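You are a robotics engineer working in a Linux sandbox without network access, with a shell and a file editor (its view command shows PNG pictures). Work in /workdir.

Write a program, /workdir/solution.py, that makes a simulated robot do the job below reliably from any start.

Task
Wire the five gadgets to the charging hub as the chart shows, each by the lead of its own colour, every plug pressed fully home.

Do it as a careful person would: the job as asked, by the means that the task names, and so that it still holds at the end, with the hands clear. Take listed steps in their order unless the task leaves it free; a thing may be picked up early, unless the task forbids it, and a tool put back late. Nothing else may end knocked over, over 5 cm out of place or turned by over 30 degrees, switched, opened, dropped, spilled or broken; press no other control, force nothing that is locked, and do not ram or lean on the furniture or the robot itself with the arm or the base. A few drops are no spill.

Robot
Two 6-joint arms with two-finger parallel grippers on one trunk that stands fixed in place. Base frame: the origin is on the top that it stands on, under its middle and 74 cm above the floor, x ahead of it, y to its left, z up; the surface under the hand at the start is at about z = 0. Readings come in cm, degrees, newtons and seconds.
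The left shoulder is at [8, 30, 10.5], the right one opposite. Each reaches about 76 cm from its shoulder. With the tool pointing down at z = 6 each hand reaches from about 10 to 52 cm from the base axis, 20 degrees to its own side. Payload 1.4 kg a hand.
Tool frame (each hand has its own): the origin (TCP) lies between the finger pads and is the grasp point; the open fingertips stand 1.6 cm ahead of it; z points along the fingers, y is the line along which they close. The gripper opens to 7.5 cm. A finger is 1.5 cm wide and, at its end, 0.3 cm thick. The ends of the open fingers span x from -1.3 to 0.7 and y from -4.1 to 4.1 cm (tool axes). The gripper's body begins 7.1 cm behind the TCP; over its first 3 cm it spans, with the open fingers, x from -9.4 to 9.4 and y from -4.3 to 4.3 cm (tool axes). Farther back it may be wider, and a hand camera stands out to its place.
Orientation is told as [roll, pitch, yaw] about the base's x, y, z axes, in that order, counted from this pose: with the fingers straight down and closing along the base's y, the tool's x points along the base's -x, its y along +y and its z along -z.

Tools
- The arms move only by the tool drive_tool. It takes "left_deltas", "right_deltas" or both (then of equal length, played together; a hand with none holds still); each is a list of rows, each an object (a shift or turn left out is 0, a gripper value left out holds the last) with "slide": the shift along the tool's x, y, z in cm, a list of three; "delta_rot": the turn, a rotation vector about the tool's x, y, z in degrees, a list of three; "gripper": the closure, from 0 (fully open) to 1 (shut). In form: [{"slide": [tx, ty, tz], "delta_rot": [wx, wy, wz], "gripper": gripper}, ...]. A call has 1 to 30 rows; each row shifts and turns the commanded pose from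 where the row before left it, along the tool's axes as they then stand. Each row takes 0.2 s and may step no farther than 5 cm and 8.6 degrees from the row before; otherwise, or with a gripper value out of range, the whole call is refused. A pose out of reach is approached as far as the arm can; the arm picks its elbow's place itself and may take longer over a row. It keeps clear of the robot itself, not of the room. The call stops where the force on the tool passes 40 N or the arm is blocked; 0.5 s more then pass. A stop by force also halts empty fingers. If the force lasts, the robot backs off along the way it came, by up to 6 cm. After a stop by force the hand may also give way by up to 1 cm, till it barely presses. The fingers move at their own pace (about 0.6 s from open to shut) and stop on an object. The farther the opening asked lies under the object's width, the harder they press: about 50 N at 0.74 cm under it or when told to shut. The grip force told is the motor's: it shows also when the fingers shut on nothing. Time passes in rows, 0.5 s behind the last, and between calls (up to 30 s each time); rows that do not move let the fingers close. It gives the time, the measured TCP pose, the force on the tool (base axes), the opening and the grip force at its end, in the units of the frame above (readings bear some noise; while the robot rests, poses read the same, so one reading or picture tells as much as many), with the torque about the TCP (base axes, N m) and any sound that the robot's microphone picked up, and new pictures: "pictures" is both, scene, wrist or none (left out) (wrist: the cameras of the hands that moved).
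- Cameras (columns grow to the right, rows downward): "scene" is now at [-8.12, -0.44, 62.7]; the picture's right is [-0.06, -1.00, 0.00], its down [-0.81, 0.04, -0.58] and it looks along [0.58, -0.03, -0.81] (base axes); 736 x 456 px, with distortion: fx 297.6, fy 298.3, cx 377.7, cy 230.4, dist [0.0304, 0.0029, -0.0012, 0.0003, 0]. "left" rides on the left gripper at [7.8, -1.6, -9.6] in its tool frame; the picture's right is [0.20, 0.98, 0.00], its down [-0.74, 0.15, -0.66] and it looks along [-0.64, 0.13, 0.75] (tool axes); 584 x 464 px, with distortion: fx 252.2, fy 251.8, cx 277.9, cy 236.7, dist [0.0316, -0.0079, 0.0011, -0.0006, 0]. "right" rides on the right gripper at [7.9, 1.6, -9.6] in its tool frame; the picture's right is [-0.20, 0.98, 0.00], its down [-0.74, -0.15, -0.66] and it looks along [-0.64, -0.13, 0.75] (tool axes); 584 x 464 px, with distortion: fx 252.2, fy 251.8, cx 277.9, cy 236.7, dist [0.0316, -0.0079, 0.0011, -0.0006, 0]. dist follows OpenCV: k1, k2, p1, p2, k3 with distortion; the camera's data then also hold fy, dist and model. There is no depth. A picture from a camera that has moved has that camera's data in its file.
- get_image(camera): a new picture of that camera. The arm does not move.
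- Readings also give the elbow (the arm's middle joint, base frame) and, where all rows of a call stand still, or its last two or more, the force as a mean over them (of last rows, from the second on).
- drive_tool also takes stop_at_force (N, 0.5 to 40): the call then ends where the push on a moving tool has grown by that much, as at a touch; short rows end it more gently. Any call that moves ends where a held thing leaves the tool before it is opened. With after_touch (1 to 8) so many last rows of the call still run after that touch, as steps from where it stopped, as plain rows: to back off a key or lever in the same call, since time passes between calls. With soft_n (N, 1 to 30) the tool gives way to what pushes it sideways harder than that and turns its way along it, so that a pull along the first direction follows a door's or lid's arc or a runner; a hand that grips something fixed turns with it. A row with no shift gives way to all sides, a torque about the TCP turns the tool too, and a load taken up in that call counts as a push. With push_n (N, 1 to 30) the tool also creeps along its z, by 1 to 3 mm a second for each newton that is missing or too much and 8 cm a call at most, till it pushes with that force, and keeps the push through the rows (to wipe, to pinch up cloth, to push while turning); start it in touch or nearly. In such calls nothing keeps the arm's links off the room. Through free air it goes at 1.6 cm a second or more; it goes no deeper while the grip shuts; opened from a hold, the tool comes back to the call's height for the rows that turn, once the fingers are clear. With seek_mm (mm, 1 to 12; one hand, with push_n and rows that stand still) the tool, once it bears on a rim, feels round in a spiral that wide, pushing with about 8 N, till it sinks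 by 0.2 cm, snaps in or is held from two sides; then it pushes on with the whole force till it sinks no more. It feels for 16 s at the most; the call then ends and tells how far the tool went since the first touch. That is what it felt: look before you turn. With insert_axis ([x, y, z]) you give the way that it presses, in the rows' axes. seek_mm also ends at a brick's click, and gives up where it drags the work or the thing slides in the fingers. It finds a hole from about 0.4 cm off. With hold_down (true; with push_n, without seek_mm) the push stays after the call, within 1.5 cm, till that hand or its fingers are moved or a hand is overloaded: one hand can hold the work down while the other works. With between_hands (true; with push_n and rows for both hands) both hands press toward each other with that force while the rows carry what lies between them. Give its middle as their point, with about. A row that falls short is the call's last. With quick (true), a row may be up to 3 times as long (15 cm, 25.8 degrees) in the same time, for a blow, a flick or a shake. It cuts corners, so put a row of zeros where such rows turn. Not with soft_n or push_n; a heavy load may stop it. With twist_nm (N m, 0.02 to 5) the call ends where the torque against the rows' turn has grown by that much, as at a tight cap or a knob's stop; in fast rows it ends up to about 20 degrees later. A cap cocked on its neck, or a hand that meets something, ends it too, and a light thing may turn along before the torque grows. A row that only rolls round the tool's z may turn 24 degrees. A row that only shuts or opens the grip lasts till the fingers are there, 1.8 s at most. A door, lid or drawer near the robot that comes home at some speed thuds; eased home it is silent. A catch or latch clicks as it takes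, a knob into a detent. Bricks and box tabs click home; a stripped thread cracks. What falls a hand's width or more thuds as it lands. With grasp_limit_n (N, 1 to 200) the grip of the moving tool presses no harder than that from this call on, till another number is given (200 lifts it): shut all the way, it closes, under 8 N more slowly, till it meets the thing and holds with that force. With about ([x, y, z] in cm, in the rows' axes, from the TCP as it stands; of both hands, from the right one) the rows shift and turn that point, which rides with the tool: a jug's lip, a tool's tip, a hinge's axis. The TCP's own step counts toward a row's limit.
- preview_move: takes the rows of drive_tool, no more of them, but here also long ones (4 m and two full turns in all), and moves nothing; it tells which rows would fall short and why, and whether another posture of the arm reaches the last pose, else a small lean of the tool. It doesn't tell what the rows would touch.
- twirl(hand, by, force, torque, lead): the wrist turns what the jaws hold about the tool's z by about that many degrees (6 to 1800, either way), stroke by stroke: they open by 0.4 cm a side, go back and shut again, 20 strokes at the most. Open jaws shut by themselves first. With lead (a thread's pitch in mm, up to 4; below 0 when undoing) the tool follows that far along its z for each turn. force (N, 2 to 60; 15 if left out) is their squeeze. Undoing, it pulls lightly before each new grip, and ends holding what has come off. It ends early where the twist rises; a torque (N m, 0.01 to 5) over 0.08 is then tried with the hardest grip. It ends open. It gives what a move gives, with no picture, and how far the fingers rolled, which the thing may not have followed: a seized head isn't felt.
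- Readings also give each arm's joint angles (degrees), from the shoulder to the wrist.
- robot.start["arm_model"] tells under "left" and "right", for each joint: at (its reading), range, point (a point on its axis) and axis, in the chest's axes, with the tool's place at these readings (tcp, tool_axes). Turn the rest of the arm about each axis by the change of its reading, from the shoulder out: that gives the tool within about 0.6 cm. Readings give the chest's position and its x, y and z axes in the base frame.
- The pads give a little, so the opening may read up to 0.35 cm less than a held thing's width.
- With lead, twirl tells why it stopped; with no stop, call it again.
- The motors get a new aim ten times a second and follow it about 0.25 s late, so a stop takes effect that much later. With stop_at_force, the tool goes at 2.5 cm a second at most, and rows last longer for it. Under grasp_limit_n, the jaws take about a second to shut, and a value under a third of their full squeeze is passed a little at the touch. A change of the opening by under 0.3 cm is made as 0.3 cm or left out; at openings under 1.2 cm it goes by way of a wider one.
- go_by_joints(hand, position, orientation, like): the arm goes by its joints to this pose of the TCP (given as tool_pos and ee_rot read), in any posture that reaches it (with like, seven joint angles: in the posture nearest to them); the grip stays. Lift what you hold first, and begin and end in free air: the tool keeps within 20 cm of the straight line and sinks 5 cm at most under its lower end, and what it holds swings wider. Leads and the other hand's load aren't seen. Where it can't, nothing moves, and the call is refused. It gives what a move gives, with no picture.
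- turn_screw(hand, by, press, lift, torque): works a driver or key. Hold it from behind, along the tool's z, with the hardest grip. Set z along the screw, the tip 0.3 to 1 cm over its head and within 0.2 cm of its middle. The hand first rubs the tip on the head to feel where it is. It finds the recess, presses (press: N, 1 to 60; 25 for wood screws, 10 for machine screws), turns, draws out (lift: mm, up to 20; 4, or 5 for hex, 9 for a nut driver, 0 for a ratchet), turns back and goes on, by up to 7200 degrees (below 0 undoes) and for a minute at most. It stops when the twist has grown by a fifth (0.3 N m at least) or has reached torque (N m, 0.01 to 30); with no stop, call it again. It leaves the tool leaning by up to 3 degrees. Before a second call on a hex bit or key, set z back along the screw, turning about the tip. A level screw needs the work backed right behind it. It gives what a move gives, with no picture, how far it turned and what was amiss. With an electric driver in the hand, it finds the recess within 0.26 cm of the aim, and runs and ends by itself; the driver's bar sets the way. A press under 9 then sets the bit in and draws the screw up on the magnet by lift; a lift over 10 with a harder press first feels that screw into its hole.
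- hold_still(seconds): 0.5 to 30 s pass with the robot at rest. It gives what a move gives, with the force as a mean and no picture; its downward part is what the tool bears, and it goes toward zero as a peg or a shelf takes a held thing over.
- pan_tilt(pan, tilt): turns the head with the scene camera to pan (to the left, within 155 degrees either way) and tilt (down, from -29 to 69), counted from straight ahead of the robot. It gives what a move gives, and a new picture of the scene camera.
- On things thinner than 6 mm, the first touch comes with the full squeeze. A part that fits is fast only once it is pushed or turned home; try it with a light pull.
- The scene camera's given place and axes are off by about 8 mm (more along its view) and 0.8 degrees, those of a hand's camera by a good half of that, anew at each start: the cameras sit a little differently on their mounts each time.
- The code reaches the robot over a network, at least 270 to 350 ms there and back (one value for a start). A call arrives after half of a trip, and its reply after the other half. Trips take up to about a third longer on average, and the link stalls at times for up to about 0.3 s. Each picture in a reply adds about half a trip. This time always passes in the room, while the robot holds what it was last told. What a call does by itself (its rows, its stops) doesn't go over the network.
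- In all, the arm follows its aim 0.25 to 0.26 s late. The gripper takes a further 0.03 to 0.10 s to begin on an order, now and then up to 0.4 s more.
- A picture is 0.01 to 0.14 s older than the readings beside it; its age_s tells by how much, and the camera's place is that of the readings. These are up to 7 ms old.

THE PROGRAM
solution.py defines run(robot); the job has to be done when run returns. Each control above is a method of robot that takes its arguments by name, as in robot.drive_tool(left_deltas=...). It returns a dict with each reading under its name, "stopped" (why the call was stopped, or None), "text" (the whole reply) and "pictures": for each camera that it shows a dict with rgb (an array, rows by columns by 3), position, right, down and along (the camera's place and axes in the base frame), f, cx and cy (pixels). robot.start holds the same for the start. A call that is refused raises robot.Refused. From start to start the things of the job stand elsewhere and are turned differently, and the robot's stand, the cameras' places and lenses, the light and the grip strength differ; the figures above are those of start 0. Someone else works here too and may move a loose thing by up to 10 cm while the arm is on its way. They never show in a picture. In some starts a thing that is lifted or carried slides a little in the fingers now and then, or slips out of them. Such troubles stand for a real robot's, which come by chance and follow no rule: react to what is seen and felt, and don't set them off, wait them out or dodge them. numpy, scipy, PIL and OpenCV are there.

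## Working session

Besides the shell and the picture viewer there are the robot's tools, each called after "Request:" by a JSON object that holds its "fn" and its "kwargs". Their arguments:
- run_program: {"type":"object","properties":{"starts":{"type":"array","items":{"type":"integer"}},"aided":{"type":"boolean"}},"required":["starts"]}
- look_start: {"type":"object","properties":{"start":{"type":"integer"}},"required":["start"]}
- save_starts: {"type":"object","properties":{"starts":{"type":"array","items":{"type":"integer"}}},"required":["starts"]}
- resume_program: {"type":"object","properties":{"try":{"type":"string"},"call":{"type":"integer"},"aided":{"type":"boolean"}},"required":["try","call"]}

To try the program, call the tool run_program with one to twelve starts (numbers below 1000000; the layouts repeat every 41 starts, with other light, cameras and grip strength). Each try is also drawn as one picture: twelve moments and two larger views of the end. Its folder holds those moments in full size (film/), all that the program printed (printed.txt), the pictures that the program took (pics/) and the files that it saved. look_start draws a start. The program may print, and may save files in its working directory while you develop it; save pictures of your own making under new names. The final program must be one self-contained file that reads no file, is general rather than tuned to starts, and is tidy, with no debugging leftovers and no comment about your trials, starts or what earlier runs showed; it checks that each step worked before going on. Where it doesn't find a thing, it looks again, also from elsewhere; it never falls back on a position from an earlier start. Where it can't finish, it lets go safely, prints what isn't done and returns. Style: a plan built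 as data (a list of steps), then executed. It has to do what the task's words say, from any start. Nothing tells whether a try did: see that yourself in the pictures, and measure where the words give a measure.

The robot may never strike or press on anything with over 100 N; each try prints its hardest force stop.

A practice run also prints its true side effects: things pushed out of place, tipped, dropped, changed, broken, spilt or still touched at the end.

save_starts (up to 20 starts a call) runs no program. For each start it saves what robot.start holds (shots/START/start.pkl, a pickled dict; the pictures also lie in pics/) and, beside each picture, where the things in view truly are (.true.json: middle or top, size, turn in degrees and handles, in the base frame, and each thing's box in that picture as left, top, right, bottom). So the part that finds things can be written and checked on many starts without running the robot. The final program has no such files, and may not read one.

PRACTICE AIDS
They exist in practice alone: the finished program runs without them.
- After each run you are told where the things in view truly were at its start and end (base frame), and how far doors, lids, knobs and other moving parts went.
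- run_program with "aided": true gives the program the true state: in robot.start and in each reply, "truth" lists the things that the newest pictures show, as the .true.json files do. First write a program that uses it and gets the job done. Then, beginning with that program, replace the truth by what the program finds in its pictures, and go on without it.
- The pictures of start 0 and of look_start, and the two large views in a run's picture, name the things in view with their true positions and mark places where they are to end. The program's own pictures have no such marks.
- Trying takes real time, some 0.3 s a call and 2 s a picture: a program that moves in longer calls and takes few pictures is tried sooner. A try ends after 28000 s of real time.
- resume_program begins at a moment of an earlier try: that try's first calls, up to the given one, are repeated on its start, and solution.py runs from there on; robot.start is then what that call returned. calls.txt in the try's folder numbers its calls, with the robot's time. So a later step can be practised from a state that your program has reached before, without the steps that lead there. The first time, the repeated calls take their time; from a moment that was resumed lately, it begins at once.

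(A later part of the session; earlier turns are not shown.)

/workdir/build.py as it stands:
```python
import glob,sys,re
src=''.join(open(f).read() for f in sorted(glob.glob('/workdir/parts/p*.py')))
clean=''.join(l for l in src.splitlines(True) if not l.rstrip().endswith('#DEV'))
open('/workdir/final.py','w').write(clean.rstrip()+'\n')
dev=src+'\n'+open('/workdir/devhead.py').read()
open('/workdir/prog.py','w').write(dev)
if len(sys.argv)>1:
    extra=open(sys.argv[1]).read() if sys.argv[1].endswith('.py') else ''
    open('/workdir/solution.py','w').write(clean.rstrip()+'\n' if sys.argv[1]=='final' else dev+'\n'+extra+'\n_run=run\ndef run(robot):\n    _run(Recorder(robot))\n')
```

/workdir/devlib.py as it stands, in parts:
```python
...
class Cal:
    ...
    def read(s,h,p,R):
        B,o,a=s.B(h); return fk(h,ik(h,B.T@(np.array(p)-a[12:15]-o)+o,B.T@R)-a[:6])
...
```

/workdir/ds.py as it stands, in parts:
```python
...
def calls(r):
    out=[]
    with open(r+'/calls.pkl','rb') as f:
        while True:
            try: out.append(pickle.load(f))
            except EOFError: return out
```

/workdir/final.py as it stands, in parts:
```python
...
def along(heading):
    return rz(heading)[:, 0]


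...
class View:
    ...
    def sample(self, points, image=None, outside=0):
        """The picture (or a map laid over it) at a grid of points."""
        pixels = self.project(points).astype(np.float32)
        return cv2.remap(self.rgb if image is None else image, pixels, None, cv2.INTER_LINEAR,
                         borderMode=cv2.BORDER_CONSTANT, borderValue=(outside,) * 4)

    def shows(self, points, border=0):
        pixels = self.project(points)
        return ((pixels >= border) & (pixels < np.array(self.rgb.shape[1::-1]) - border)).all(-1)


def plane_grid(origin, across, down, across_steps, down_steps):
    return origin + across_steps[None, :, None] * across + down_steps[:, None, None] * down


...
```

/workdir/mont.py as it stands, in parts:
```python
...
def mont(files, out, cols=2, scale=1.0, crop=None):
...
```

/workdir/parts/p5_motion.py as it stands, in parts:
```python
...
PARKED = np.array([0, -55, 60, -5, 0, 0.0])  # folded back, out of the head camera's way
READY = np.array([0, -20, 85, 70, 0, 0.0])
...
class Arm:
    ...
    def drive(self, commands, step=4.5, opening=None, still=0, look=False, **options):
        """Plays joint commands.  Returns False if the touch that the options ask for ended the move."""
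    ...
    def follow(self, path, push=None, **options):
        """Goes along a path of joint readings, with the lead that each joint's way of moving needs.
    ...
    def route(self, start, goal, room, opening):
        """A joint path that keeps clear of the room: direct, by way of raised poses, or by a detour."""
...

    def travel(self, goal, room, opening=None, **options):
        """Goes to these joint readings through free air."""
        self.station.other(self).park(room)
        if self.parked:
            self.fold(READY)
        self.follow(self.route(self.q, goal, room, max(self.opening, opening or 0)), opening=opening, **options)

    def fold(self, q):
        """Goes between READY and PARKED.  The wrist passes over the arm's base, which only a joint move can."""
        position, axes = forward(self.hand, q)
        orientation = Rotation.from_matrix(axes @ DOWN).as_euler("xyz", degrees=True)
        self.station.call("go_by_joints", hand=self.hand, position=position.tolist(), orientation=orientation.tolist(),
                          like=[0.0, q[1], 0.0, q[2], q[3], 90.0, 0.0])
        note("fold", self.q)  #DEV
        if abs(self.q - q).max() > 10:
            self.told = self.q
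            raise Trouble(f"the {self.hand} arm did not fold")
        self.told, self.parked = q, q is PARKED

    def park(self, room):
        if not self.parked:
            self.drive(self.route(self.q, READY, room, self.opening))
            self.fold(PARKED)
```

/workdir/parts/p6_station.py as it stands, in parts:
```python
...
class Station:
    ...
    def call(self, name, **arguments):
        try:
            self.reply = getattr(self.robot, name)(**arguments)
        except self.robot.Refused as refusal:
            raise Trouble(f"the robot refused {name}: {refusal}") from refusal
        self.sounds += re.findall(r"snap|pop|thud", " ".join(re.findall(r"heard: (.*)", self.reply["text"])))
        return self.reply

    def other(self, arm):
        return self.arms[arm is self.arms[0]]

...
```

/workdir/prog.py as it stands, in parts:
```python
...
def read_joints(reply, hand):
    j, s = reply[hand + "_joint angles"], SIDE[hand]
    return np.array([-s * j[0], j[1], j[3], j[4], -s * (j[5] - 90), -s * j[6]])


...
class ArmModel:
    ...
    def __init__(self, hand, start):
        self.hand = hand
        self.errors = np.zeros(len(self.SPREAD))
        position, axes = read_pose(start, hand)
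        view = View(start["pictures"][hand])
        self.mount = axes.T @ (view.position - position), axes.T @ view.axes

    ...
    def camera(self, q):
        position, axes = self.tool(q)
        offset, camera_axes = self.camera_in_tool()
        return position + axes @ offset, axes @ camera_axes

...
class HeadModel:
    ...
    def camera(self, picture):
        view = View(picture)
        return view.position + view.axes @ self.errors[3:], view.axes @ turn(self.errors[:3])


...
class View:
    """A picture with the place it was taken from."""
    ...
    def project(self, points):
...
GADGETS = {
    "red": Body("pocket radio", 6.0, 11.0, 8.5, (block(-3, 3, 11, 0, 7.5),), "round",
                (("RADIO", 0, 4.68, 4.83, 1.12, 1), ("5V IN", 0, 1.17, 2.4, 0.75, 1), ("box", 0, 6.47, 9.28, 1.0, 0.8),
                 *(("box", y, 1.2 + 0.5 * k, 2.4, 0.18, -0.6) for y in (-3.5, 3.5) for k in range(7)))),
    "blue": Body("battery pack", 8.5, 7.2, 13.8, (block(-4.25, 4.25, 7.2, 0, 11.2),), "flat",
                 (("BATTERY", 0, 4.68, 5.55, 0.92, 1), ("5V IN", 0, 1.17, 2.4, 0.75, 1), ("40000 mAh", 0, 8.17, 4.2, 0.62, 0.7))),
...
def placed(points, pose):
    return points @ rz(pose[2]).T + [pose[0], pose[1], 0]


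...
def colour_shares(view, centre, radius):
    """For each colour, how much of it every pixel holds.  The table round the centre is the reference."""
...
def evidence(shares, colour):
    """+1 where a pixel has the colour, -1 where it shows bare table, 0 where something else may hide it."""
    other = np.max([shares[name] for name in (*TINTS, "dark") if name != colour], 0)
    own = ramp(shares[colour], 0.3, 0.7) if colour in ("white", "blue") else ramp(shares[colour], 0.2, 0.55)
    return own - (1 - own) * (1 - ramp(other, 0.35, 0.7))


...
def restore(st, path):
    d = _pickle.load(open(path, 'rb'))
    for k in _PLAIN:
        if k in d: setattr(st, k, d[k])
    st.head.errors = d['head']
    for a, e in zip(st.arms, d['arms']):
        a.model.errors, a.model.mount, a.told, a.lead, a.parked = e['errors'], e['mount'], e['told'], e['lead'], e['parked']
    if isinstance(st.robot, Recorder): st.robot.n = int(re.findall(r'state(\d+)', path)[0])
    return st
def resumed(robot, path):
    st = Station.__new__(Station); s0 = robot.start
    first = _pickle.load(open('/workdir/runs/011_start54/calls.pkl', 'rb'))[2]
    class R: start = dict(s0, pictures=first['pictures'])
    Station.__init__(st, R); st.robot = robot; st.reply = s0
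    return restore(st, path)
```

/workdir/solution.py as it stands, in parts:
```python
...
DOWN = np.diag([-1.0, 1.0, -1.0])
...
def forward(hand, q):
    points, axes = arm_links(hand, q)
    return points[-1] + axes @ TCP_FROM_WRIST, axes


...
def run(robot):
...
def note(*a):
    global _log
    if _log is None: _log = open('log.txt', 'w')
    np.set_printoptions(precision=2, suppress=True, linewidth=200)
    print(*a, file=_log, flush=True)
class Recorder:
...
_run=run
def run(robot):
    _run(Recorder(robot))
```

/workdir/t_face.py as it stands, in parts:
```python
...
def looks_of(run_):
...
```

Request:
{"fn": "run_program", "kwargs": {"starts": [0,43,54,55,56,59]}}

```text
start 0: the program crashed; ended at 3 s after 2 calls; force stops 0; side effects: none; picture: runs/012_start0/film.png
truly, at the start (base frame, cm): red lead middle [21.7, 26.8, 0.2]; red small plug middle [23.9, 40.2, 0.6], turned 0.0 degrees; blue lead middle [30.1, 24.4, 0.2]; blue wide plug middle [29.6, 34.5, 0.5], turned -10.0 degrees; blue small plug middle [33.9, 33.6, 0.5], turned -10.0 degrees; white lead middle [24.0, -9.8, 0.2]; white wide plug middle [21.2, -0.1, 0.5], turned 4.0 degrees; white small plug middle [25.6, 0.0, 0.5], turned 4.0 degrees; yellow lead middle [15.7, -26.2, 0.2]; yellow wide plug middle [13.3, -12.3, 0.5], turned 1.0 degrees; yellow small plug middle [17.7, -12.2, 0.6], turned 1.0 degrees; green lead middle [35.9, -27.3, 0.2]; green wide plug middle [37.0, -13.8, 0.5], turned 12.0 degrees; green small plug middle [41.3, -13.0, 0.5], turned 12.0 degrees; emergency lantern middle [45.6, -22.6, 7.5], turned -85.0 degrees; pocket radio middle [45.0, 32.5, 4.3], turned -94.0 degrees
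truly, at the end (base frame, cm): red lead middle [21.7, 26.8, 0.2]; red wide plug middle [19.5, 40.2, 0.5], turned 0.0 degrees; red small plug middle [23.9, 40.2, 0.6], turned 0.0 degrees; blue lead middle [30.1, 24.4, 0.2]; blue wide plug middle [29.6, 34.5, 0.5], turned -10.0 degrees; blue small plug middle [33.9, 33.6, 0.5], turned -10.0 degrees; white lead middle [24.0, -9.8, 0.2]; white wide plug middle [21.2, -0.1, 0.5], turned 4.0 degrees; white small plug middle [25.6, 0.0, 0.5], turned 4.0 degrees; yellow lead middle [15.7, -26.2, 0.2]; yellow wide plug middle [13.3, -12.3, 0.5], turned 1.0 degrees; yellow small plug middle [17.7, -12.2, 0.6], turned 1.0 degrees; green lead middle [35.9, -27.3, 0.2]; green wide plug middle [37.0, -13.8, 0.5], turned 12.0 degrees; green small plug middle [41.3, -13.0, 0.5], turned 12.0 degrees; emergency lantern middle [45.6, -22.6, 7.5], turned -85.0 degrees
Traceback (most recent call last):
  File "solution.py", line 1060, in call
    self.reply = getattr(self.robot, name)(**arguments)
                 ~~~~~~~~~~~~~~~~~~~~~~~~~^^^^^^^^^^^^^
  File "solution.py", line 1395, in f
    r = getattr(s._r, name)(**k); s.n += 1; _pickle.dump((name, k, r), s.f); s.f.flush()
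Refused: it found no way there; nothing moved

The above exception was the direct cause of the following exception:

Traceback (most recent call last):
  File "solution.py", line 1425, in run
    _run(Recorder(robot))
    ~~~~^^^^^^^^^^^^^^^^^
  File "solution.py", line 1374, in run
    station.fold_arms()
    ~~~~~~~~~~~~~~~~~^^
  File "solution.py", line 1091, in fold_arms
    arm.fold(PARKED)
    ~~~~~~~~^^^^^^^^
  File "solution.py", line 1024, in fold
    self.station.call("go_by_joints", hand=self.hand, position=position.tolist(), orientation=orientation.tolist(),
    ~~~~~~~~~~~~~~~~~^^^^^^^^^^^^^^^^^^^^^^^^^^^^^^^^^^^^^^^^^^^^^^^^^^^^^^^^^^^^^^^^^^^^^^^^^^^^^^^^^^^^^^^^^^^^^^
  File "solution.py", line 1062, in call
    raise Trouble(f"the robot refused {name}: {refusal}") from refusal
<run_path>.Trouble: the robot refused go_by_joints: it found no way there; nothing moved

start 43: the program crashed; ended at 3 s after 2 calls; force stops 0; side effects: none; picture: runs/012_start43/film.png
truly, at the start (base frame, cm): red lead middle [21.4, 30.1, 0.3]; blue lead middle [25.1, 25.9, 0.2]; blue wide plug middle [22.6, 35.7, 0.5], turned 1.0 degrees; blue small plug middle [27.1, 35.7, 0.5], turned 1.0 degrees; white lead middle [20.0, -10.4, 0.2]; white wide plug middle [17.7, -0.6, 0.5], turned 1.0 degrees; white small plug middle [22.1, -0.6, 0.5], turned 1.0 degrees; yellow lead middle [23.2, -27.4, 0.2]; yellow wide plug middle [19.6, -13.8, 0.5], turned 6.0 degrees; yellow small plug middle [24.0, -13.3, 0.6], turned 6.0 degrees; green lead middle [38.2, -27.9, 0.2]; green wide plug middle [32.1, -14.2, 0.5], turned 16.0 degrees; green small plug middle [36.4, -13.1, 0.5], turned 16.0 degrees; battery pack middle [47.1, 26.2, 6.9], turned -90.0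 degrees; pocket radio middle [43.6, 37.6, 4.3], turned -102.0 degrees; emergency lantern middle [46.1, -18.7, 7.5], turned -94.0 degrees
truly, at the end (base frame, cm): red lead middle [21.4, 30.1, 0.3]; red wide plug middle [20.4, 44.0, 0.5], turned -22.0 degrees; red small plug middle [24.5, 42.4, 0.6], turned -22.0 degrees; blue lead middle [25.1, 25.9, 0.2]; blue wide plug middle [22.6, 35.7, 0.5], turned 1.0 degrees; blue small plug middle [27.1, 35.7, 0.5], turned 1.0 degrees; white lead middle [20.0, -10.4, 0.2]; white wide plug middle [17.7, -0.6, 0.5], turned 1.0 degrees; white small plug middle [22.1, -0.6, 0.5], turned 1.0 degrees; yellow lead middle [23.2, -27.4, 0.2]; yellow wide plug middle [19.6, -13.8, 0.5], turned 6.0 degrees; yellow small plug middle [24.0, -13.3, 0.6], turned 6.0 degrees; green lead middle [38.2, -27.9, 0.2]; green wide plug middle [32.1, -14.2, 0.5], turned 16.0 degrees; green small plug middle [36.4, -13.1, 0.5], turned 16.0 degrees; emergency lantern middle [46.1, -18.7, 7.5], turned -94.0 degrees
Traceback (most recent call last):
  File "solution.py", line 1060, in call
    self.reply = getattr(self.robot, name)(**arguments)
                 ~~~~~~~~~~~~~~~~~~~~~~~~~^^^^^^^^^^^^^
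  File "solution.py", line 1395, in f
    r = getattr(s._r, name)(**k); s.n += 1; _pickle.dump((name, k, r), s.f); s.f.flush()
Refused: it found no way there; nothing moved

The above exception was the direct cause of the following exception:

Traceback (most recent call last):
  File "solution.py", line 1425, in run
    _run(Recorder(robot))
    ~~~~^^^^^^^^^^^^^^^^^
  File "solution.py", line 1374, in run
    station.fold_arms()
    ~~~~~~~~~~~~~~~~~^^
  File "solution.py", line 1091, in fold_arms
    arm.fold(PARKED)
    ~~~~~~~~^^^^^^^^
  File "solution.py", line 1024, in fold
    self.station.call("go_by_joints", hand=self.hand, position=position.tolist(), orientation=orientation.tolist(),
    ~~~~~~~~~~~~~~~~~^^^^^^^^^^^^^^^^^^^^^^^^^^^^^^^^^^^^^^^^^^^^^^^^^^^^^^^^^^^^^^^^^^^^^^^^^^^^^^^^^^^^^^^^^^^^^^
  File "solution.py", line 1062, in call
    raise Trouble(f"the robot refused {name}: {refusal}") from refusal
<run_path>.Trouble: the robot refused go_by_joints: it found no way there; nothing moved

start 54: the program crashed; ended at 3 s after 2 calls; force stops 0; side effects: none; picture: runs/012_start54/film.png
truly, at the start (base frame, cm): red lead middle [12.6, 56.6, 0.2]; red wide plug middle [9.1, 69.7, 0.5], turned 6.0 degrees; red small plug middle [13.5, 70.2, 0.6], turned 5.0 degrees; blue lead middle [34.4, 66.8, 0.2]; blue wide plug middle [30.6, 76.2, 0.5], turned 9.0 degrees; blue small plug middle [35.0, 76.8, 0.5], turned 9.0 degrees; white lead middle [27.9, 40.5, 0.2]; white wide plug middle [21.6, 48.3, 0.5], turned 26.0 degrees; white small plug middle [25.6, 50.2, 0.5], turned 26.0 degrees; yellow lead middle [22.1, 6.9, 0.2]; yellow wide plug middle [22.9, 20.9, 0.5], turned -12.0 degrees; yellow small plug middle [27.2,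 20.0, 0.6], turned -12.0 degrees; green lead middle [32.8, 13.4, 0.2]; green wide plug middle [31.6, 28.1, 0.5], turned 2.0 degrees; green small plug middle [36.0, 28.2, 0.5], turned 2.0 degrees; wifi router middle [38.1, 38.3, 7.3], turned -57.0 degrees
truly, at the end (base frame, cm): blue lead middle [34.4, 66.8, 0.2]; white lead middle [27.9, 40.5, 0.2]; white wide plug middle [21.6, 48.3, 0.5], turned 26.0 degrees; white small plug middle [25.6, 50.2, 0.5], turned 26.0 degrees; yellow lead middle [22.1, 6.9, 0.2]; yellow wide plug middle [22.9, 20.9, 0.5], turned -12.0 degrees; yellow small plug middle [27.2, 20.0, 0.6], turned -12.0 degrees; green lead middle [32.8, 13.4, 0.2]; green wide plug middle [31.6, 28.1, 0.5], turned 2.0 degrees; green small plug middle [36.0, 28.2, 0.5], turned 2.0 degrees; towel middle [36.1, -19.3, 1.3], its own corners [[26.4, -7.3, 0.9], [22.1, -27.6, 0.9], [48.7, -30.3, 0.5], [46.6, -7.3, 0.4]], 46% lying open; orange t-shirt middle [31.3, -45.1, 3.3], its own corners (two of the hem, then the upper outer ends) [[23.4, -45.5, 0.3], [30.6, -44.7, 0.3], [36.2, -54.9, 0.3], [25.8, -37.4, 0.3]], the middle of its top edge [39.7, -47.4, 0.6], 20% lying open; wifi router middle [38.1, 38.3, 7.3], turned -57.0 degrees; emergency lantern middle [40.2, 17.8, 7.5], turned -95.0 degrees; mosquito trap middle [41.1, 3.8, 6.8], turned -112.0 degrees; charging chart middle [63.9, 39.0, 18.7], turned -90.0 degrees
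Traceback (most recent call last):
  File "solution.py", line 1060, in call
    self.reply = getattr(self.robot, name)(**arguments)
                 ~~~~~~~~~~~~~~~~~~~~~~~~~^^^^^^^^^^^^^
  File "solution.py", line 1395, in f
    r = getattr(s._r, name)(**k); s.n += 1; _pickle.dump((name, k, r), s.f); s.f.flush()
Refused: it found no way there; nothing moved

The above exception was the direct cause of the following exception:

Traceback (most recent call last):
  File "solution.py", line 1425, in run
    _run(Recorder(robot))
    ~~~~^^^^^^^^^^^^^^^^^
  File "solution.py", line 1374, in run
    station.fold_arms()
    ~~~~~~~~~~~~~~~~~^^
  File "solution.py", line 1091, in fold_arms
    arm.fold(PARKED)
    ~~~~~~~~^^^^^^^^
  File "solution.py", line 1024, in fold
    self.station.call("go_by_joints", hand=self.hand, position=position.tolist(), orientation=orientation.tolist(),
    ~~~~~~~~~~~~~~~~~^^^^^^^^^^^^^^^^^^^^^^^^^^^^^^^^^^^^^^^^^^^^^^^^^^^^^^^^^^^^^^^^^^^^^^^^^^^^^^^^^^^^^^^^^^^^^^
  File "solution.py", line 1062, in call
    raise Trouble(f"the robot refused {name}: {refusal}") from refusal
<run_path>.Trouble: the robot refused go_by_joints: it found no way there; nothing moved

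start 55: the program crashed; ended at 3 s after 2 calls; force stops 0; side effects: none; picture: runs/012_start55/film.png
truly, at the start (base frame, cm): red lead middle [28.0, 13.5, 0.2]; red wide plug middle [19.7, 24.3, 0.5], turned 28.0 degrees; red small plug middle [23.6, 26.4, 0.6], turned 28.0 degrees; blue lead middle [41.2, 23.4, 0.2]; blue wide plug middle [41.4, 33.5, 0.5], turned -14.0 degrees; blue small plug middle [45.6, 32.4, 0.5], turned -14.0 degrees; white lead middle [17.9, -12.1, 0.2]; white wide plug middle [20.1, -2.3, 0.5], turned -25.0 degrees; white small plug middle [24.0, -4.3, 0.5], turned -25.0 degrees; yellow lead middle [19.3, -40.6, 0.2]; yellow wide plug middle [17.5, -26.7, 0.5], turned -2.0 degrees; yellow small plug middle [21.9, -26.8, 0.6], turned -2.0 degrees; green lead middle [38.3, -33.0, 0.2]; green wide plug middle [42.9, -22.7, 0.5], turned 19.0 degrees; green small plug middle [47.1, -21.4, 0.5], turned 19.0 degrees; emergency lantern middle [46.9, -32.4, 7.5], turned -82.0 degrees
truly, at the end (base frame, cm): red lead middle [28.0, 13.5, 0.2]; red wide plug middle [19.7, 24.3, 0.5], turned 28.0 degrees; red small plug middle [23.6, 26.4, 0.6], turned 28.0 degrees; blue lead middle [41.2, 23.4, 0.2]; blue wide plug middle [41.4, 33.5, 0.5], turned -14.0 degrees; blue small plug middle [45.6, 32.4, 0.5], turned -14.0 degrees; white lead middle [17.9, -12.1, 0.2]; white wide plug middle [20.1, -2.3, 0.5], turned -25.0 degrees; white small plug middle [24.0, -4.3, 0.5], turned -25.0 degrees; yellow lead middle [19.3, -40.6, 0.2]; yellow wide plug middle [17.5, -26.7, 0.5], turned -2.0 degrees; yellow small plug middle [21.9, -26.8, 0.6], turned -2.0 degrees; green lead middle [38.3, -33.0, 0.2]; green wide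 plug middle [42.9, -22.7, 0.5], turned 19.0 degrees; green small plug middle [47.1, -21.4, 0.5], turned 19.0 degrees; emergency lantern middle [46.9, -32.4, 7.5], turned -82.0 degrees
Traceback (most recent call last):
  File "solution.py", line 1060, in call
    self.reply = getattr(self.robot, name)(**arguments)
                 ~~~~~~~~~~~~~~~~~~~~~~~~~^^^^^^^^^^^^^
  File "solution.py", line 1395, in f
    r = getattr(s._r, name)(**k); s.n += 1; _pickle.dump((name, k, r), s.f); s.f.flush()
Refused: it found no way there; nothing moved

The above exception was the direct cause of the following exception:

Traceback (most recent call last):
  File "solution.py", line 1425, in run
    _run(Recorder(robot))
    ~~~~^^^^^^^^^^^^^^^^^
  File "solution.py", line 1374, in run
    station.fold_arms()
    ~~~~~~~~~~~~~~~~~^^
  File "solution.py", line 1091, in fold_arms
    arm.fold(PARKED)
    ~~~~~~~~^^^^^^^^
  File "solution.py", line 1024, in fold
    self.station.call("go_by_joints", hand=self.hand, position=position.tolist(), orientation=orientation.tolist(),
    ~~~~~~~~~~~~~~~~~^^^^^^^^^^^^^^^^^^^^^^^^^^^^^^^^^^^^^^^^^^^^^^^^^^^^^^^^^^^^^^^^^^^^^^^^^^^^^^^^^^^^^^^^^^^^^^
  File "solution.py", line 1062, in call
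    raise Trouble(f"the robot refused {name}: {refusal}") from refusal
<run_path>.Trouble: the robot refused go_by_joints: it found no way there; nothing moved

start 56: the program crashed; ended at 3 s after 2 calls; force stops 0; side effects: none; picture: runs/012_start56/film.png
truly, at the start (base frame, cm): red lead middle [25.1, 23.3, 0.2]; red wide plug middle [18.3, 35.1, 0.5], turned 21.0 degrees; red small plug middle [22.4, 36.7, 0.6], turned 21.0 degrees; blue lead middle [36.2, 29.9, 0.2]; blue wide plug middle [33.2, 37.5, 0.5], turned 38.0 degrees; blue small plug middle [36.7, 40.1, 0.5], turned 38.0 degrees; white lead middle [23.5, -11.8, 0.2]; white wide plug middle [17.9, -3.4, 0.5], turned 22.0 degrees; white small plug middle [22.1, -1.9, 0.5], turned 21.0 degrees; yellow lead middle [23.5, -27.1, 0.3]; yellow wide plug middle [20.1, -13.4, 0.5], turned 6.0 degrees; yellow small plug middle [24.5, -13.1, 0.6], turned 4.0 degrees; green lead middle [37.4, -12.3, 0.2]; green wide plug middle [32.1, 0.5, 0.5], turned 33.0 degrees; green small plug middle [35.8, 2.9, 0.5], turned 33.0 degrees; pocket radio middle [40.6, 26.2, 4.3], turned -85.0 degrees
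truly, at the end (base frame, cm): red lead middle [25.1, 23.3, 0.2]; red wide plug middle [18.3, 35.1, 0.5], turned 21.0 degrees; red small plug middle [22.4, 36.7, 0.6], turned 21.0 degrees; blue lead middle [36.2, 29.9, 0.2]; blue wide plug middle [33.2, 37.5, 0.5], turned 38.0 degrees; blue small plug middle [36.7, 40.1, 0.5], turned 38.0 degrees; white lead middle [23.5, -11.8, 0.2]; white wide plug middle [17.9, -3.4, 0.5], turned 22.0 degrees; white small plug middle [22.1, -1.9, 0.5], turned 21.0 degrees; yellow lead middle [23.5, -27.1, 0.3]; yellow wide plug middle [20.1, -13.4, 0.5], turned 6.0 degrees; yellow small plug middle [24.5, -13.1, 0.6], turned 4.0 degrees; green lead middle [37.4, -12.3, 0.2]; green wide plug middle [32.1, 0.5, 0.5], turned 33.0 degrees; green small plug middle [35.8, 2.9, 0.5], turned 33.0 degrees; emergency lantern middle [45.6, -24.2, 7.5], turned -89.0 degrees
Traceback (most recent call last):
  File "solution.py", line 1060, in call
    self.reply = getattr(self.robot, name)(**arguments)
                 ~~~~~~~~~~~~~~~~~~~~~~~~~^^^^^^^^^^^^^
  File "solution.py", line 1395, in f
    r = getattr(s._r, name)(**k); s.n += 1; _pickle.dump((name, k, r), s.f); s.f.flush()
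Refused: it found no way there; nothing moved

The above exception was the direct cause of the following exception:

Traceback (most recent call last):
  File "solution.py", line 1425, in run
    _run(Recorder(robot))
    ~~~~^^^^^^^^^^^^^^^^^
  File "solution.py", line 1374, in run
    station.fold_arms()
    ~~~~~~~~~~~~~~~~~^^
  File "solution.py", line 1091, in fold_arms
    arm.fold(PARKED)
    ~~~~~~~~^^^^^^^^
  File "solution.py", line 1024, in fold
    self.station.call("go_by_joints", hand=self.hand, position=position.tolist(), orientation=orientation.tolist(),
    ~~~~~~~~~~~~~~~~~^^^^^^^^^^^^^^^^^^^^^^^^^^^^^^^^^^^^^^^^^^^^^^^^^^^^^^^^^^^^^^^^^^^^^^^^^^^^^^^^^^^^^^^^^^^^^^
  File "solution.py", line 1062, in call
    raise Trouble(f"the robot refused {name}: {refusal}") from refusal
<run_path>.Trouble: the robot refused go_by_joints: it found no way there; nothing moved

start 59: the program crashed; ended at 3 s after 2 calls; force stops 0; side effects: none; picture: runs/012_start59/film.png
truly, at the start (base frame, cm): red lead middle [24.3, 20.4, 0.2]; red wide plug middle [23.9, 33.9, 0.5], turned -8.0 degrees; red small plug middle [28.3, 33.4, 0.6], turned -8.0 degrees; blue lead middle [37.9, 10.2, 0.2]; blue wide plug middle [32.5, 18.7, 0.5], turned 20.0 degrees; blue small plug middle [36.7, 20.1, 0.5], turned 20.0 degrees; white lead middle [21.1, -19.0, 0.2]; white wide plug middle [21.5, -8.9, 0.5], turned -15.0 degrees; white small plug middle [25.7, -10.2, 0.5], turned -15.0 degrees; yellow lead middle [27.4, -27.4, 0.3]; yellow wide plug middle [30.2, -14.3, 0.5], turned -10.0 degrees; yellow small plug middle [34.6, -15.0, 0.6], turned -10.0 degrees; green lead middle [32.0, -36.4, 0.2]; green wide plug middle [29.3, -21.8, 0.5],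 turned 7.0 degrees; green small plug middle [33.7, -21.4, 0.5], turned 7.0 degrees; pocket radio middle [44.7, 29.7, 4.3], turned -82.0 degrees
truly, at the end (base frame, cm): red lead middle [24.3, 20.4, 0.2]; red wide plug middle [23.9, 33.9, 0.5], turned -8.0 degrees; red small plug middle [28.3, 33.4, 0.6], turned -8.0 degrees; blue lead middle [37.9, 10.2, 0.2]; blue wide plug middle [32.5, 18.7, 0.5], turned 20.0 degrees; blue small plug middle [36.7, 20.1, 0.5], turned 20.0 degrees; white lead middle [21.1, -19.0, 0.2]; white wide plug middle [21.5, -8.9, 0.5], turned -15.0 degrees; white small plug middle [25.7, -10.2, 0.5], turned -15.0 degrees; yellow lead middle [27.4, -27.4, 0.3]; yellow wide plug middle [30.2, -14.3, 0.5], turned -10.0 degrees; yellow small plug middle [34.6, -15.0, 0.6], turned -10.0 degrees; green lead middle [32.0, -36.4, 0.2]; green wide plug middle [29.3, -21.8, 0.5], turned 7.0 degrees; green small plug middle [33.7, -21.4, 0.5], turned 7.0 degrees; emergency lantern middle [44.1, -27.5, 7.5], turned -91.0 degrees
Traceback (most recent call last):
  File "solution.py", line 1060, in call
    self.reply = getattr(self.robot, name)(**arguments)
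                 ~~~~~~~~~~~~~~~~~~~~~~~~~^^^^^^^^^^^^^
  File "solution.py", line 1395, in f
    r = getattr(s._r, name)(**k); s.n += 1; _pickle.dump((name, k, r), s.f); s.f.flush()
Refused: it found no way there; nothing moved

The above exception was the direct cause of the following exception:

Traceback (most recent call last):
  File "solution.py", line 1425, in run
    _run(Recorder(robot))
    ~~~~^^^^^^^^^^^^^^^^^
  File "solution.py", line 1374, in run
    station.fold_arms()
    ~~~~~~~~~~~~~~~~~^^
  File "solution.py", line 1091, in fold_arms
    arm.fold(PARKED)
    ~~~~~~~~^^^^^^^^
  File "solution.py", line 1024, in fold
    self.station.call("go_by_joints", hand=self.hand, position=position.tolist(), orientation=orientation.tolist(),
    ~~~~~~~~~~~~~~~~~^^^^^^^^^^^^^^^^^^^^^^^^^^^^^^^^^^^^^^^^^^^^^^^^^^^^^^^^^^^^^^^^^^^^^^^^^^^^^^^^^^^^^^^^^^^^^^
  File "solution.py", line 1062, in call
    raise Trouble(f"the robot refused {name}: {refusal}") from refusal
<run_path>.Trouble: the robot refused go_by_joints: it found no way there; nothing moved
```

```bash
cd /workdir && python3 - <<'EOF'
from prog import *; from ds import *
np.set_printoptions(precision=1,suppress=True,linewidth=200)
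for r in (53,63,66,54):
    C=calls(f'runs/011_start{r}'); print(r,len(C))
    for n,k,x in (C[-3:] if r!=54 else C[1:4]):
        h='left' if 'left_deltas' in k else 'right'
        if n=='drive_tool': print('  ',h,len(k[h+'_deltas']),read_joints(x,h),x['t'],[l for l in x['text'].split('\n') if 'far as' in l or 'stop' in l])
EOF
tail -5 runs/011_start53/log.txt
```

```text
53 3
   left 27 [  0.6 -54.5  60.6  -4.7   0.3  -0.5] 6.1 []
   right 28 [ -9.3 -38.6  72.3  30.2  -8.    4.3] 10.6 ["right hand out of reach, approached as far as the arm can: row 18 (row 18: the arm can't take that pose from this posture; short by 1.8 cm and 3.0 degrees)"]
63 22
   left 9 [ -3.4 -15.2  84.3  65.  -15.7 -15.3] 51.7 []
   left 24 [ -0.  -54.3  60.2  -4.4  -0.2  -0. ] 57.6 []
   right 27 [  6.  -40.3  72.8  26.6   5.7  -3.1] 60.6 ["right hand out of reach, approached as far as the arm can: row 10 (row 10: the arm can't take that pose from this posture; short by 2.1 cm and 4.0 degrees)"]
66 3
   left 27 [  0.5 -54.3  59.5  -4.1   0.4  -0.5] 6.2 []
   right 28 [ 13.5 -38.8  72.7  29.1  11.3  -6.2] 10.6 ["right hand out of reach, approached as far as the arm can: row 18 (row 18: the arm can't take that pose from this posture; short by 0.9 cm and 2.0 degrees)"]
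54 34
   left 27 [ -0.  -54.5  59.8  -3.8   0.3  -0.2] 6.1 []
   right 28 [  0.  -54.1  59.6  -4.2  -0.2  -0.1] 12.6 []
#1 t=6.1 
l 27 [-11.87  29.69  74.71] [-0.6 -0.5 -0.6 -0.3 -0.3  0.5] [0.7 0.3 0.3] 7.49
#2 t=10.6  ## ["right hand out of reach, approached as far as the arm can: row 18 (row 18: the arm can't take that pose from this posture; short by 1.8 cm and 3.0 degrees)"]
r 28 [ 23.63 -30.21  61.37] [  9.3 -16.4 -12.3 -35.2   8.   -4.3] [ 0.4 -0.7  0. ] 7.49
```

```bash
cd /workdir && python3 - <<'EOF'
p='/workdir/parts/p5_motion.py'; s=open(p).read()
a=s.index('    def travel(')
s=s[:a]+'''    def travel(self, goal, room, opening=None, **options):
        """Goes to these joint readings through free air."""
        self.station.other(self).park(room)
        if self.parked:
            self.drive([READY])
            self.parked = False
        self.follow(self.route(self.q, goal, room, max(self.opening, opening or 0)), opening=opening, **options)

    def fold(self):
        """Goes from near READY to PARKED.

        On that way the wrist passes over the arm's base, which it can only do from an exactly known command.
        """
        position, axes = forward(self.hand, READY)
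        orientation = Rotation.from_matrix(axes @ DOWN).as_euler("xyz", degrees=True)
        self.station.call("go_by_joints", hand=self.hand, position=position.tolist(), orientation=orientation.tolist())
        self.told = READY
        self.drive([PARKED])
        self.parked = True

    def park(self, room):
        if not self.parked:
            self.drive(self.route(self.q, READY, room, self.opening))
            self.fold()
'''
open(p,'w').write(s)
p='/workdir/parts/p6_station.py'; s=open(p).read()
s=s.replace("arm.fold(PARKED)","arm.fold()")
open(p,'w').write(s)
s=open('/workdir/build.py').read()
s=s.replace("""def run(robot):\\n    _run(Recorder(robot))\\n'""","""def run(robot):\\n    try: _run(Recorder(robot))\\n    except Exception as e:\\n        import traceback; note(traceback.format_exc()); print("CRASH", repr(e)[:150])\\n'""")
open('/workdir/build.py','w').write(s)
EOF
python3 build.py dev && tail -8 solution.py
```

```text
    return restore(st, path)


_run=run
def run(robot):
    try: _run(Recorder(robot))
    except Exception as e:
        import traceback; note(traceback.format_exc()); print("CRASH", repr(e)[:150])
```

Request:
{"fn": "run_program", "kwargs": {"starts": [0]}}

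```text
start 0: the program ran to its end; ended at 173 s after 64 calls; force stops 0; side effects: none; picture: runs/013_start0/film.png
truly, at the start (base frame, cm): red lead middle [21.7, 26.8, 0.2]; red small plug middle [23.9, 40.2, 0.6], turned 0.0 degrees; blue lead middle [30.1, 24.4, 0.2]; blue wide plug middle [29.6, 34.5, 0.5], turned -10.0 degrees; blue small plug middle [33.9, 33.6, 0.5], turned -10.0 degrees; white lead middle [24.0, -9.8, 0.2]; white wide plug middle [21.2, -0.1, 0.5], turned 4.0 degrees; white small plug middle [25.6, 0.0, 0.5], turned 4.0 degrees; yellow lead middle [15.7, -26.2, 0.2]; yellow wide plug middle [13.3, -12.3, 0.5], turned 1.0 degrees; yellow small plug middle [17.7, -12.2, 0.6], turned 1.0 degrees; green lead middle [35.9, -27.3, 0.2]; green wide plug middle [37.0, -13.8, 0.5], turned 12.0 degrees; green small plug middle [41.3, -13.0, 0.5], turned 12.0 degrees; emergency lantern middle [45.6, -22.6, 7.5], turned -85.0 degrees; pocket radio middle [45.0, 32.5, 4.3], turned -94.0 degrees
truly, at the end (base frame, cm): red lead middle [21.7, 26.8, 0.2]; red wide plug middle [19.5, 40.2, 0.5], turned 0.0 degrees; red small plug middle [23.9, 40.2, 0.6], turned 0.0 degrees; blue lead middle [30.1, 24.4, 0.2]; blue wide plug middle [29.6, 34.5, 0.5], turned -10.0 degrees; blue small plug middle [33.9, 33.6, 0.5], turned -10.0 degrees; white lead middle [24.0, -9.8, 0.2]; white wide plug middle [21.2, -0.1, 0.5], turned 4.0 degrees; white small plug middle [25.6, 0.0, 0.5], turned 4.0 degrees; yellow lead middle [15.7, -26.2, 0.2]; yellow wide plug middle [13.3, -12.3, 0.5], turned 1.0 degrees; yellow small plug middle [17.7, -12.2, 0.6], turned 1.0 degrees; green lead middle [35.9, -27.3, 0.2]; green wide plug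 middle [37.0, -13.8, 0.5], turned 12.0 degrees; green small plug middle [41.3, -13.0, 0.5], turned 12.0 degrees; mosquito trap middle [42.7, -37.4, 6.8], turned -109.0 degrees
the mosquito trap is no longer where it was
```

```bash
cd /workdir && cat > lg.py <<'EOF'
import sys,re,glob
"lg.py run [from to]: without numbers only the events; with numbers every line of these calls"
r=sorted(glob.glob('/workdir/runs/'+sys.argv[1]))[-1]; n=0; t=''
for l in open(r+'/log.txt'):
    m=re.match(r'#(\d+) t=(\S+)',l)
    if m: n=int(m[1]); t=m[2] if m[2]!='None' else t
    if len(sys.argv)>2:
        if int(sys.argv[2])<=n<=int(sys.argv[3]) and not (m and len(l.split())==2): print(n,l.rstrip()[:200])
    elif not (m and '##' not in l) and not re.match(r'[lr] \d|  ',l): print(n,t,re.sub(r'array|np.float64| +(?= )','',l.rstrip())[:230])
EOF
python3 lg.py 013_start0; python3 lg.py 013_start0 40 64 | cut -c1-130
```

```text
8 20.8 SNAP 8
42 107.7 calibrated [1339 1550 1582 1884 1450 989 1066 1744 485 1658 636 1072 847 1232 1506 796 1125 1364 1533 731 1377 530 279 1520 1041] [-0.98 0.54 -0.68 0.46 -0.66 0.51] [-0.37 0.01 -0.14 -3.48 -0.86 2.86 -0.06 -0.02 0.02 -0. 0.07 -0.2
42 107.7 hub [47.2 4.53 0. ] [-1.67 -3.51 0. ] 0.79171294
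42 107.7 SNAP 42
43 120.9 slots {'blue': ([46.85, 20.59, 0. ]), 'red': ([48.1 , 32.49, 0. ]), 'white': ([ 47.85, -12.18, 0. ]), 'yellow': ([ 47. , -22.58, 0. ]), 'green': ([ 46.7 , -35.97, 0. ])}
43 120.9 PUSH blue [46.86 20.59 3.85] [46.85 20.59 0. ] left
45 131.0 check_gadget blue [ 0.11 -0.02] 0.87
48 136.2 pushed [ 0.98 -0.33 0.77] 7.759022077771076
49 137.7 PUSH red [44.89 32.49 -4.27] [48.1 32.49 0. ] left
50 139.3 check_gadget red [0.89 0.14] 0.37
53 145.5 pushed [ 1.02 -0.08 0.85] 8.166119982065199
54 147.2 PUSH yellow [ 45.62 -22.58 5.2 ] [ 47. -22.58 0. ] right
59 163.4 check_gadget yellow [0.87 0. ] 0.48
62 169.0 pushed [1.07 0.13 0.87] 7.191953797022671
63 170.7 CARRY green [ 42.58 -37.47 -19.72] [ 45.7 -35.97 0. ] right [-1. 0. 7.4] [ 0.91 0. -0.42] 9
64 172.6 check_gadget green [ 1.09 -0.79] 0.17
40 r 9 [ 32.69 -29.81  31.32] [-0.2  0.   0.3  0.5  0.5  0.6] [-0.4  0.7 -0.6] 7.5
41 #41 t=102.7 go_by_joints
42 r 21 [-11.99 -29.86  74.74] [ 0.4 -0.5 -0.6  0.   0.  -0.2] [-0.3 -0.2  0.7] 7.5
42 calibrated [1339 1550 1582 1884 1450  989 1066 1744  485 1658  636 1072  847 1232 1506  796 1125 1364 1533  731 1377  530  279 
42 hub [47.2   4.53  0.  ] [-1.67 -3.51  0.  ] 0.79171294
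42 SNAP 42
43 #43 t=120.9 pan_tilt scene
43   gadget red [44.89 32.49 -4.27] 0.62 [ 0.74 -0.09  3.57]
43   gadget blue [46.86 20.59  3.85] 0.73 [ 0.38  0.06 -1.9 ]
43   gadget white [ 48.02 -12.18   0.32] 0.7 [ 0.68 -0.44  1.05]
43   gadget yellow [ 45.62 -22.58   5.2 ] 0.58 [ 0.12 -0.07  0.53]
43   gadget green [ 42.58 -37.47 -19.72] 0.68 [ 0.19 -0.08 -1.82]
43 slots {'blue': array([46.85, 20.59,  0.  ]), 'red': array([48.1 , 32.49,  0.  ]), 'white': array([ 47.85, -12.18,   0.  ]), 'ye
43 PUSH blue [46.86 20.59  3.85] [46.85 20.59  0.  ] left
44 l 21 [32.44 30.1  32.92] [ 0.3  0.4  0.7  0.7  0.2 -0.3] [0.4 0.  1.5] 7.5
45 #45 t=131.0  left
45 l 8 [37.13 20.63  8.21] [-0.3  0.8  0.4 -0.5 -0.5 -0.5] [0.1 0.4 1.7] 4.6
45 check_gadget blue [ 0.11 -0.02] 0.87
46 l 2 [38.32 20.53  3.21] [ 0.3  0.5  0.8 -0.9  0.4  0.2] [-0.2 -1.1  1.8] 4.6
47 l 5 [40.42 20.62  3.15] [ 0.2  0.7 -0.6 -1.   0.1  0.4] [-2.2  0.5  0.3] 4.6
48 l 4 [41.53 20.26  3.98] [ 0.4 -0.  -2.2 -8.4 -1.9  0.6] [-9.6 -0.4  0.2] 4.6
48 pushed [ 0.98 -0.33  0.77] 7.759022077771076
49 l 3 [35.68 20.62  7.03] [-0.6 -0.6 -0.7  1.  -0.8 -0.7] [ 0.6  0.9 -1.8] 4.6
49 PUSH red [44.89 32.49 -4.27] [48.1  32.49  0.  ] left
50 #50 t=139.3  left
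50 l 4 [36.59 32.67  8.38] [-0.1 -0.6  0.4  0.6  0.3  0.3] [ 1.5  1.  -0.2] 6.51
50 check_gadget red [0.89 0.14] 0.37
51 l 2 [37.33 32.53  3.14] [-0.7  0.6  0.3 -0.3 -0.6 -0.6] [0.9 0.3 1.8] 6.51
52 l 8 [42.06 32.25  2.44] [-0.2  0.5 -1.2 -1.3  0.  -0.3] [-3.2  0.8  0.6] 6.51
53 l 5 [44.07 32.4   4.06] [ 0.1 -0.5 -2.3 -8.9  0.9  0.3] [-9.9 -0.8 -0.7] 6.51
53 pushed [ 1.02 -0.08  0.85] 8.166119982065199
54 l 4 [38.15 32.39  7.47] [ 0.1 -0.3 -0.3  0.5  0.2  0.2] [ 0.   0.3 -1.4] 6.51
54 PUSH yellow [ 45.62 -22.58   5.2 ] [ 47.   -22.58   0.  ] right
55 l 7 [32.58 30.16 31.73] [-0.3 -0.5 -0.4  0.3 -0.6 -0.3] [ 0.2  0.5 -1.2] 6.51
56 #56 t=150.7 go_by_joints
57 l 21 [-14.79  30.36  75.28] [-0.4 -0.3 -0.7 -0.2  0.   0.2] [ 0.2  0.7 -2.3] 6.51
58 r 21 [ 32.48 -29.89  32.47] [ 0.1  0.2  0.7  0.3  0.  -0.1] [ 0.7 -0.5  0.5] 7.5
59 #59 t=163.4  right
59 r 8 [ 36.09 -22.55   8.14] [ 0.5  0.3  0.7 -0.5  0.7  0.5] [0.3 0.1 1.6] 5.61
59 check_gadget yellow [0.87 0.  ] 0.48
60 r 2 [ 36.9  -22.59   3.25] [-0.2  0.9  0.5 -0.9 -0.2 -0.2] [-0.7  0.3  0.4] 5.61
61 r 7 [ 40.65 -22.63   2.97] [-0.3  0.7 -1.1 -0.7 -0.3 -0.3] [-3.6 -0.6  0.9] 5.61
62 r 4 [ 41.91 -22.45   4.08] [-0.2 -0.4 -2.1 -8.   1.5  0. ] [-7.9  0.2 -1.1] 5.61
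62 pushed [1.07 0.13 0.87] 7.191953797022671
63 r 4 [ 35.94 -22.53   7.18] [ 0.5 -0.6 -0.6  0.5  0.8  0.5] [ 0.7 -0.6 -1.1] 5.61
63 CARRY green [ 42.58 -37.47 -19.72] [ 45.7  -35.97   0.  ] right [-1.   0.   7.4] [ 0.91  0.   -0.42] 9
64 #64 t=172.6  right
64 r 5 [ 34.   -34.43  11.38] [-0.6 -0.6  0.8 -0.7 -0.1 -0.3] [1.3 0.4 1.1] 7.5
64 check_gadget green [ 1.09 -0.79] 0.17
```

```bash
cd /workdir && cat > dbg.py <<'EOF'
from prog import *; from ds import *; from mont import mont
import glob,os
np.set_printoptions(precision=2,suppress=True,linewidth=200)
class Replay:
    "station at a given call of a recorded run"
    def __init__(s,run):
        s.run=sorted(glob.glob('/workdir/runs/'+run))[-1]; s.C=calls(s.run)
        s.snaps=sorted(int(re.findall(r'state(\d+)',f)[0]) for f in glob.glob(s.run+'/state*.pkl'))
        first=[int(m[1]) for l in open(s.run+'/log.txt') if (m:=re.match(r'#(\d+) ',l))][0]; s.off=first-1
    def reply(s,n):
        r={}
        for c in s.C[:n-s.off+1]: r.update(c[2]); r['pictures']=c[2].get('pictures')
        return r
    def at(s,n):
        class R: start=s.reply(n); Refused=Exception
        k=max(x for x in s.snaps if x<=n); return resumed(R,f'{s.run}/state{k}.pkl')
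    def pics(s): return [(i+s.off,c) for i,x in enumerate(s.C) for c in (x[2].get('pictures') or {}) if i]
    def img(s,n):
        (c,p),=s.C[n-s.off][2]['pictures'].items(); im=p['rgb'][...,::-1]
        return np.ascontiguousarray(im if c=='scene' else im[::-1,::-1])
    def look(s,n):
        st=s.at(n); (c,p),=st.reply['pictures'].items()
        if c=='scene': return st,None,View(p,st.head.camera(p)),None
        arm=st.arms[c=='right']; return (st,arm,*arm.look())
def gray(x): return np.dstack([np.clip(x*255,0,255).astype(np.uint8)]*3)
def flip(x): return np.ascontiguousarray(x[::-1,::-1])
EOF
cat > t2.py <<'EOF'
from dbg import *
R=Replay('013_start0'); out=[]
for n,c,pose in ((50,'red',(44.89,32.49,-4.27)),(59,'yellow',(45.62,-22.58,5.2)),(64,'green',(42.58,-37.47,-19.72))):
    st,arm,v,h=R.look(n); e=evidence(colour_shares(v,pose,20),c)*~h
    im=v.rgb[...,::-1].copy()
    for s in GADGETS[c].solids: cv2.polylines(im,[cv2.convexHull(v.project(placed(s,pose)).astype(np.int32))],True,(255,0,255))
    out+=[flip(im),flip(gray(e/2+.5))]
mont(out[::2]+out[1::2],'v/a.png',3,.75)
EOF
python3 t2.py
```

```text
(no output)
```

View /workdir/v/a.png

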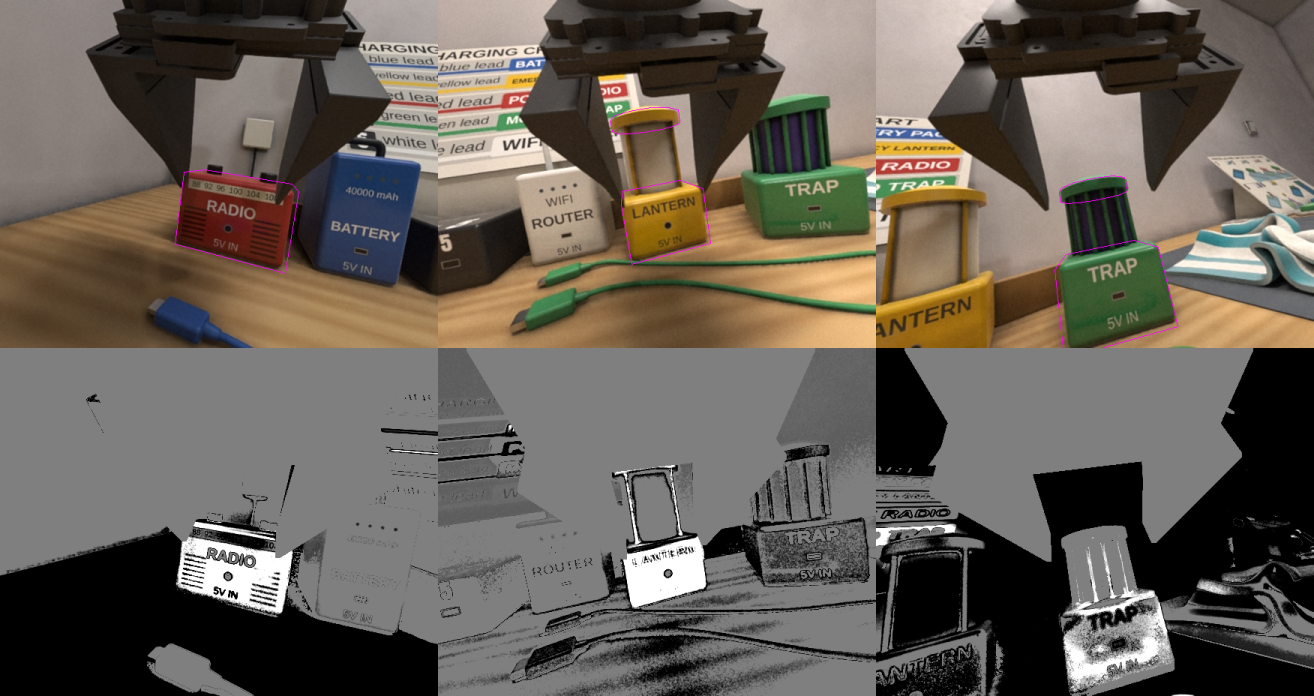

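```bash
cd /workdir && cat > t2.py <<'EOF'
from t_face import *
for r in ('011_start54','011_start56','011_start59'):
    C,L=looks_of('runs/'+r); rows=[]
    for v,h in L:
        g=plane_grid(np.zeros(3),along(0),along(90),np.arange(15,38.),np.arange(-40,60.))
        ok=v.shows(g,2)&(v.sample(g,h.astype(np.uint8),1)==0); t=v.sample(g)[ok].astype(float)
        if len(t)>50:
            m=np.median(t,0); f=np.median(v.rgb[h&(v.rgb.max(2)<90)],0)
            rows.append('%3.0f %.2f %.2f'%(m[0],m[1]/m[0],m[2]/m[0]))
    print(r); print(' | '.join(rows[:3])); print(' | '.join(rows[3:14])); print(' | '.join(rows[14:]))
EOF
python3 t2.py
```

```text
011_start54
201 0.79 0.54 | 203 0.78 0.52 | 202 0.79 0.54
151 0.80 0.57 | 168 0.81 0.58 | 142 0.82 0.58 | 150 0.80 0.57 | 167 0.81 0.57 | 158 0.82 0.58 | 166 0.82 0.58 | 172 0.81 0.56 | 215 0.78 0.55 | 208 0.78 0.55 | 185 0.78 0.54
208 0.77 0.55 | 203 0.78 0.55 | 190 0.80 0.57 | 198 0.78 0.57 | 210 0.79 0.56 | 206 0.78 0.56 | 196 0.79 0.57 | 217 0.78 0.54
011_start56
167 0.83 0.59 | 168 0.83 0.61 | 167 0.83 0.60
212 0.81 0.58 | 199 0.81 0.57 | 189 0.81 0.58 | 188 0.80 0.58 | 196 0.81 0.57 | 199 0.81 0.58 | 187 0.80 0.57 | 171 0.80 0.57 | 174 0.80 0.57 | 200 0.81 0.57 | 163 0.80 0.59
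155 0.81 0.59 | 160 0.79 0.59 | 153 0.80 0.58 | 162 0.81 0.58 | 194 0.83 0.58 | 161 0.81 0.58 | 164 0.81 0.57 | 180 0.81 0.58 | 157 0.80 0.59
011_start59
129 0.83 0.59 | 129 0.83 0.60 | 128 0.84 0.60
189 0.85 0.62 | 154 0.84 0.60 | 171 0.85 0.62 | 190 0.86 0.63 | 172 0.84 0.62 | 191 0.84 0.62 | 158 0.84 0.60 | 173 0.83 0.61 | 150 0.81 0.58 | 194 0.84 0.61 | 114 0.80 0.57
127 0.81 0.57 | 129 0.80 0.57 | 130 0.81 0.56 | 136 0.80 0.57 | 149 0.81 0.57 | 132 0.80 0.58 | 133 0.80 0.56 | 135 0.80 0.59 | 146 0.83 0.58 | 119 0.83 0.61
numpy/_core/fromnumeric.py:3860: RuntimeWarning: Mean of empty slice.
  return _methods._mean(a, axis=axis, dtype=dtype,
numpy/_core/_methods.py:136: RuntimeWarning: invalid value encountered in divide
  ret = um.true_divide(
```

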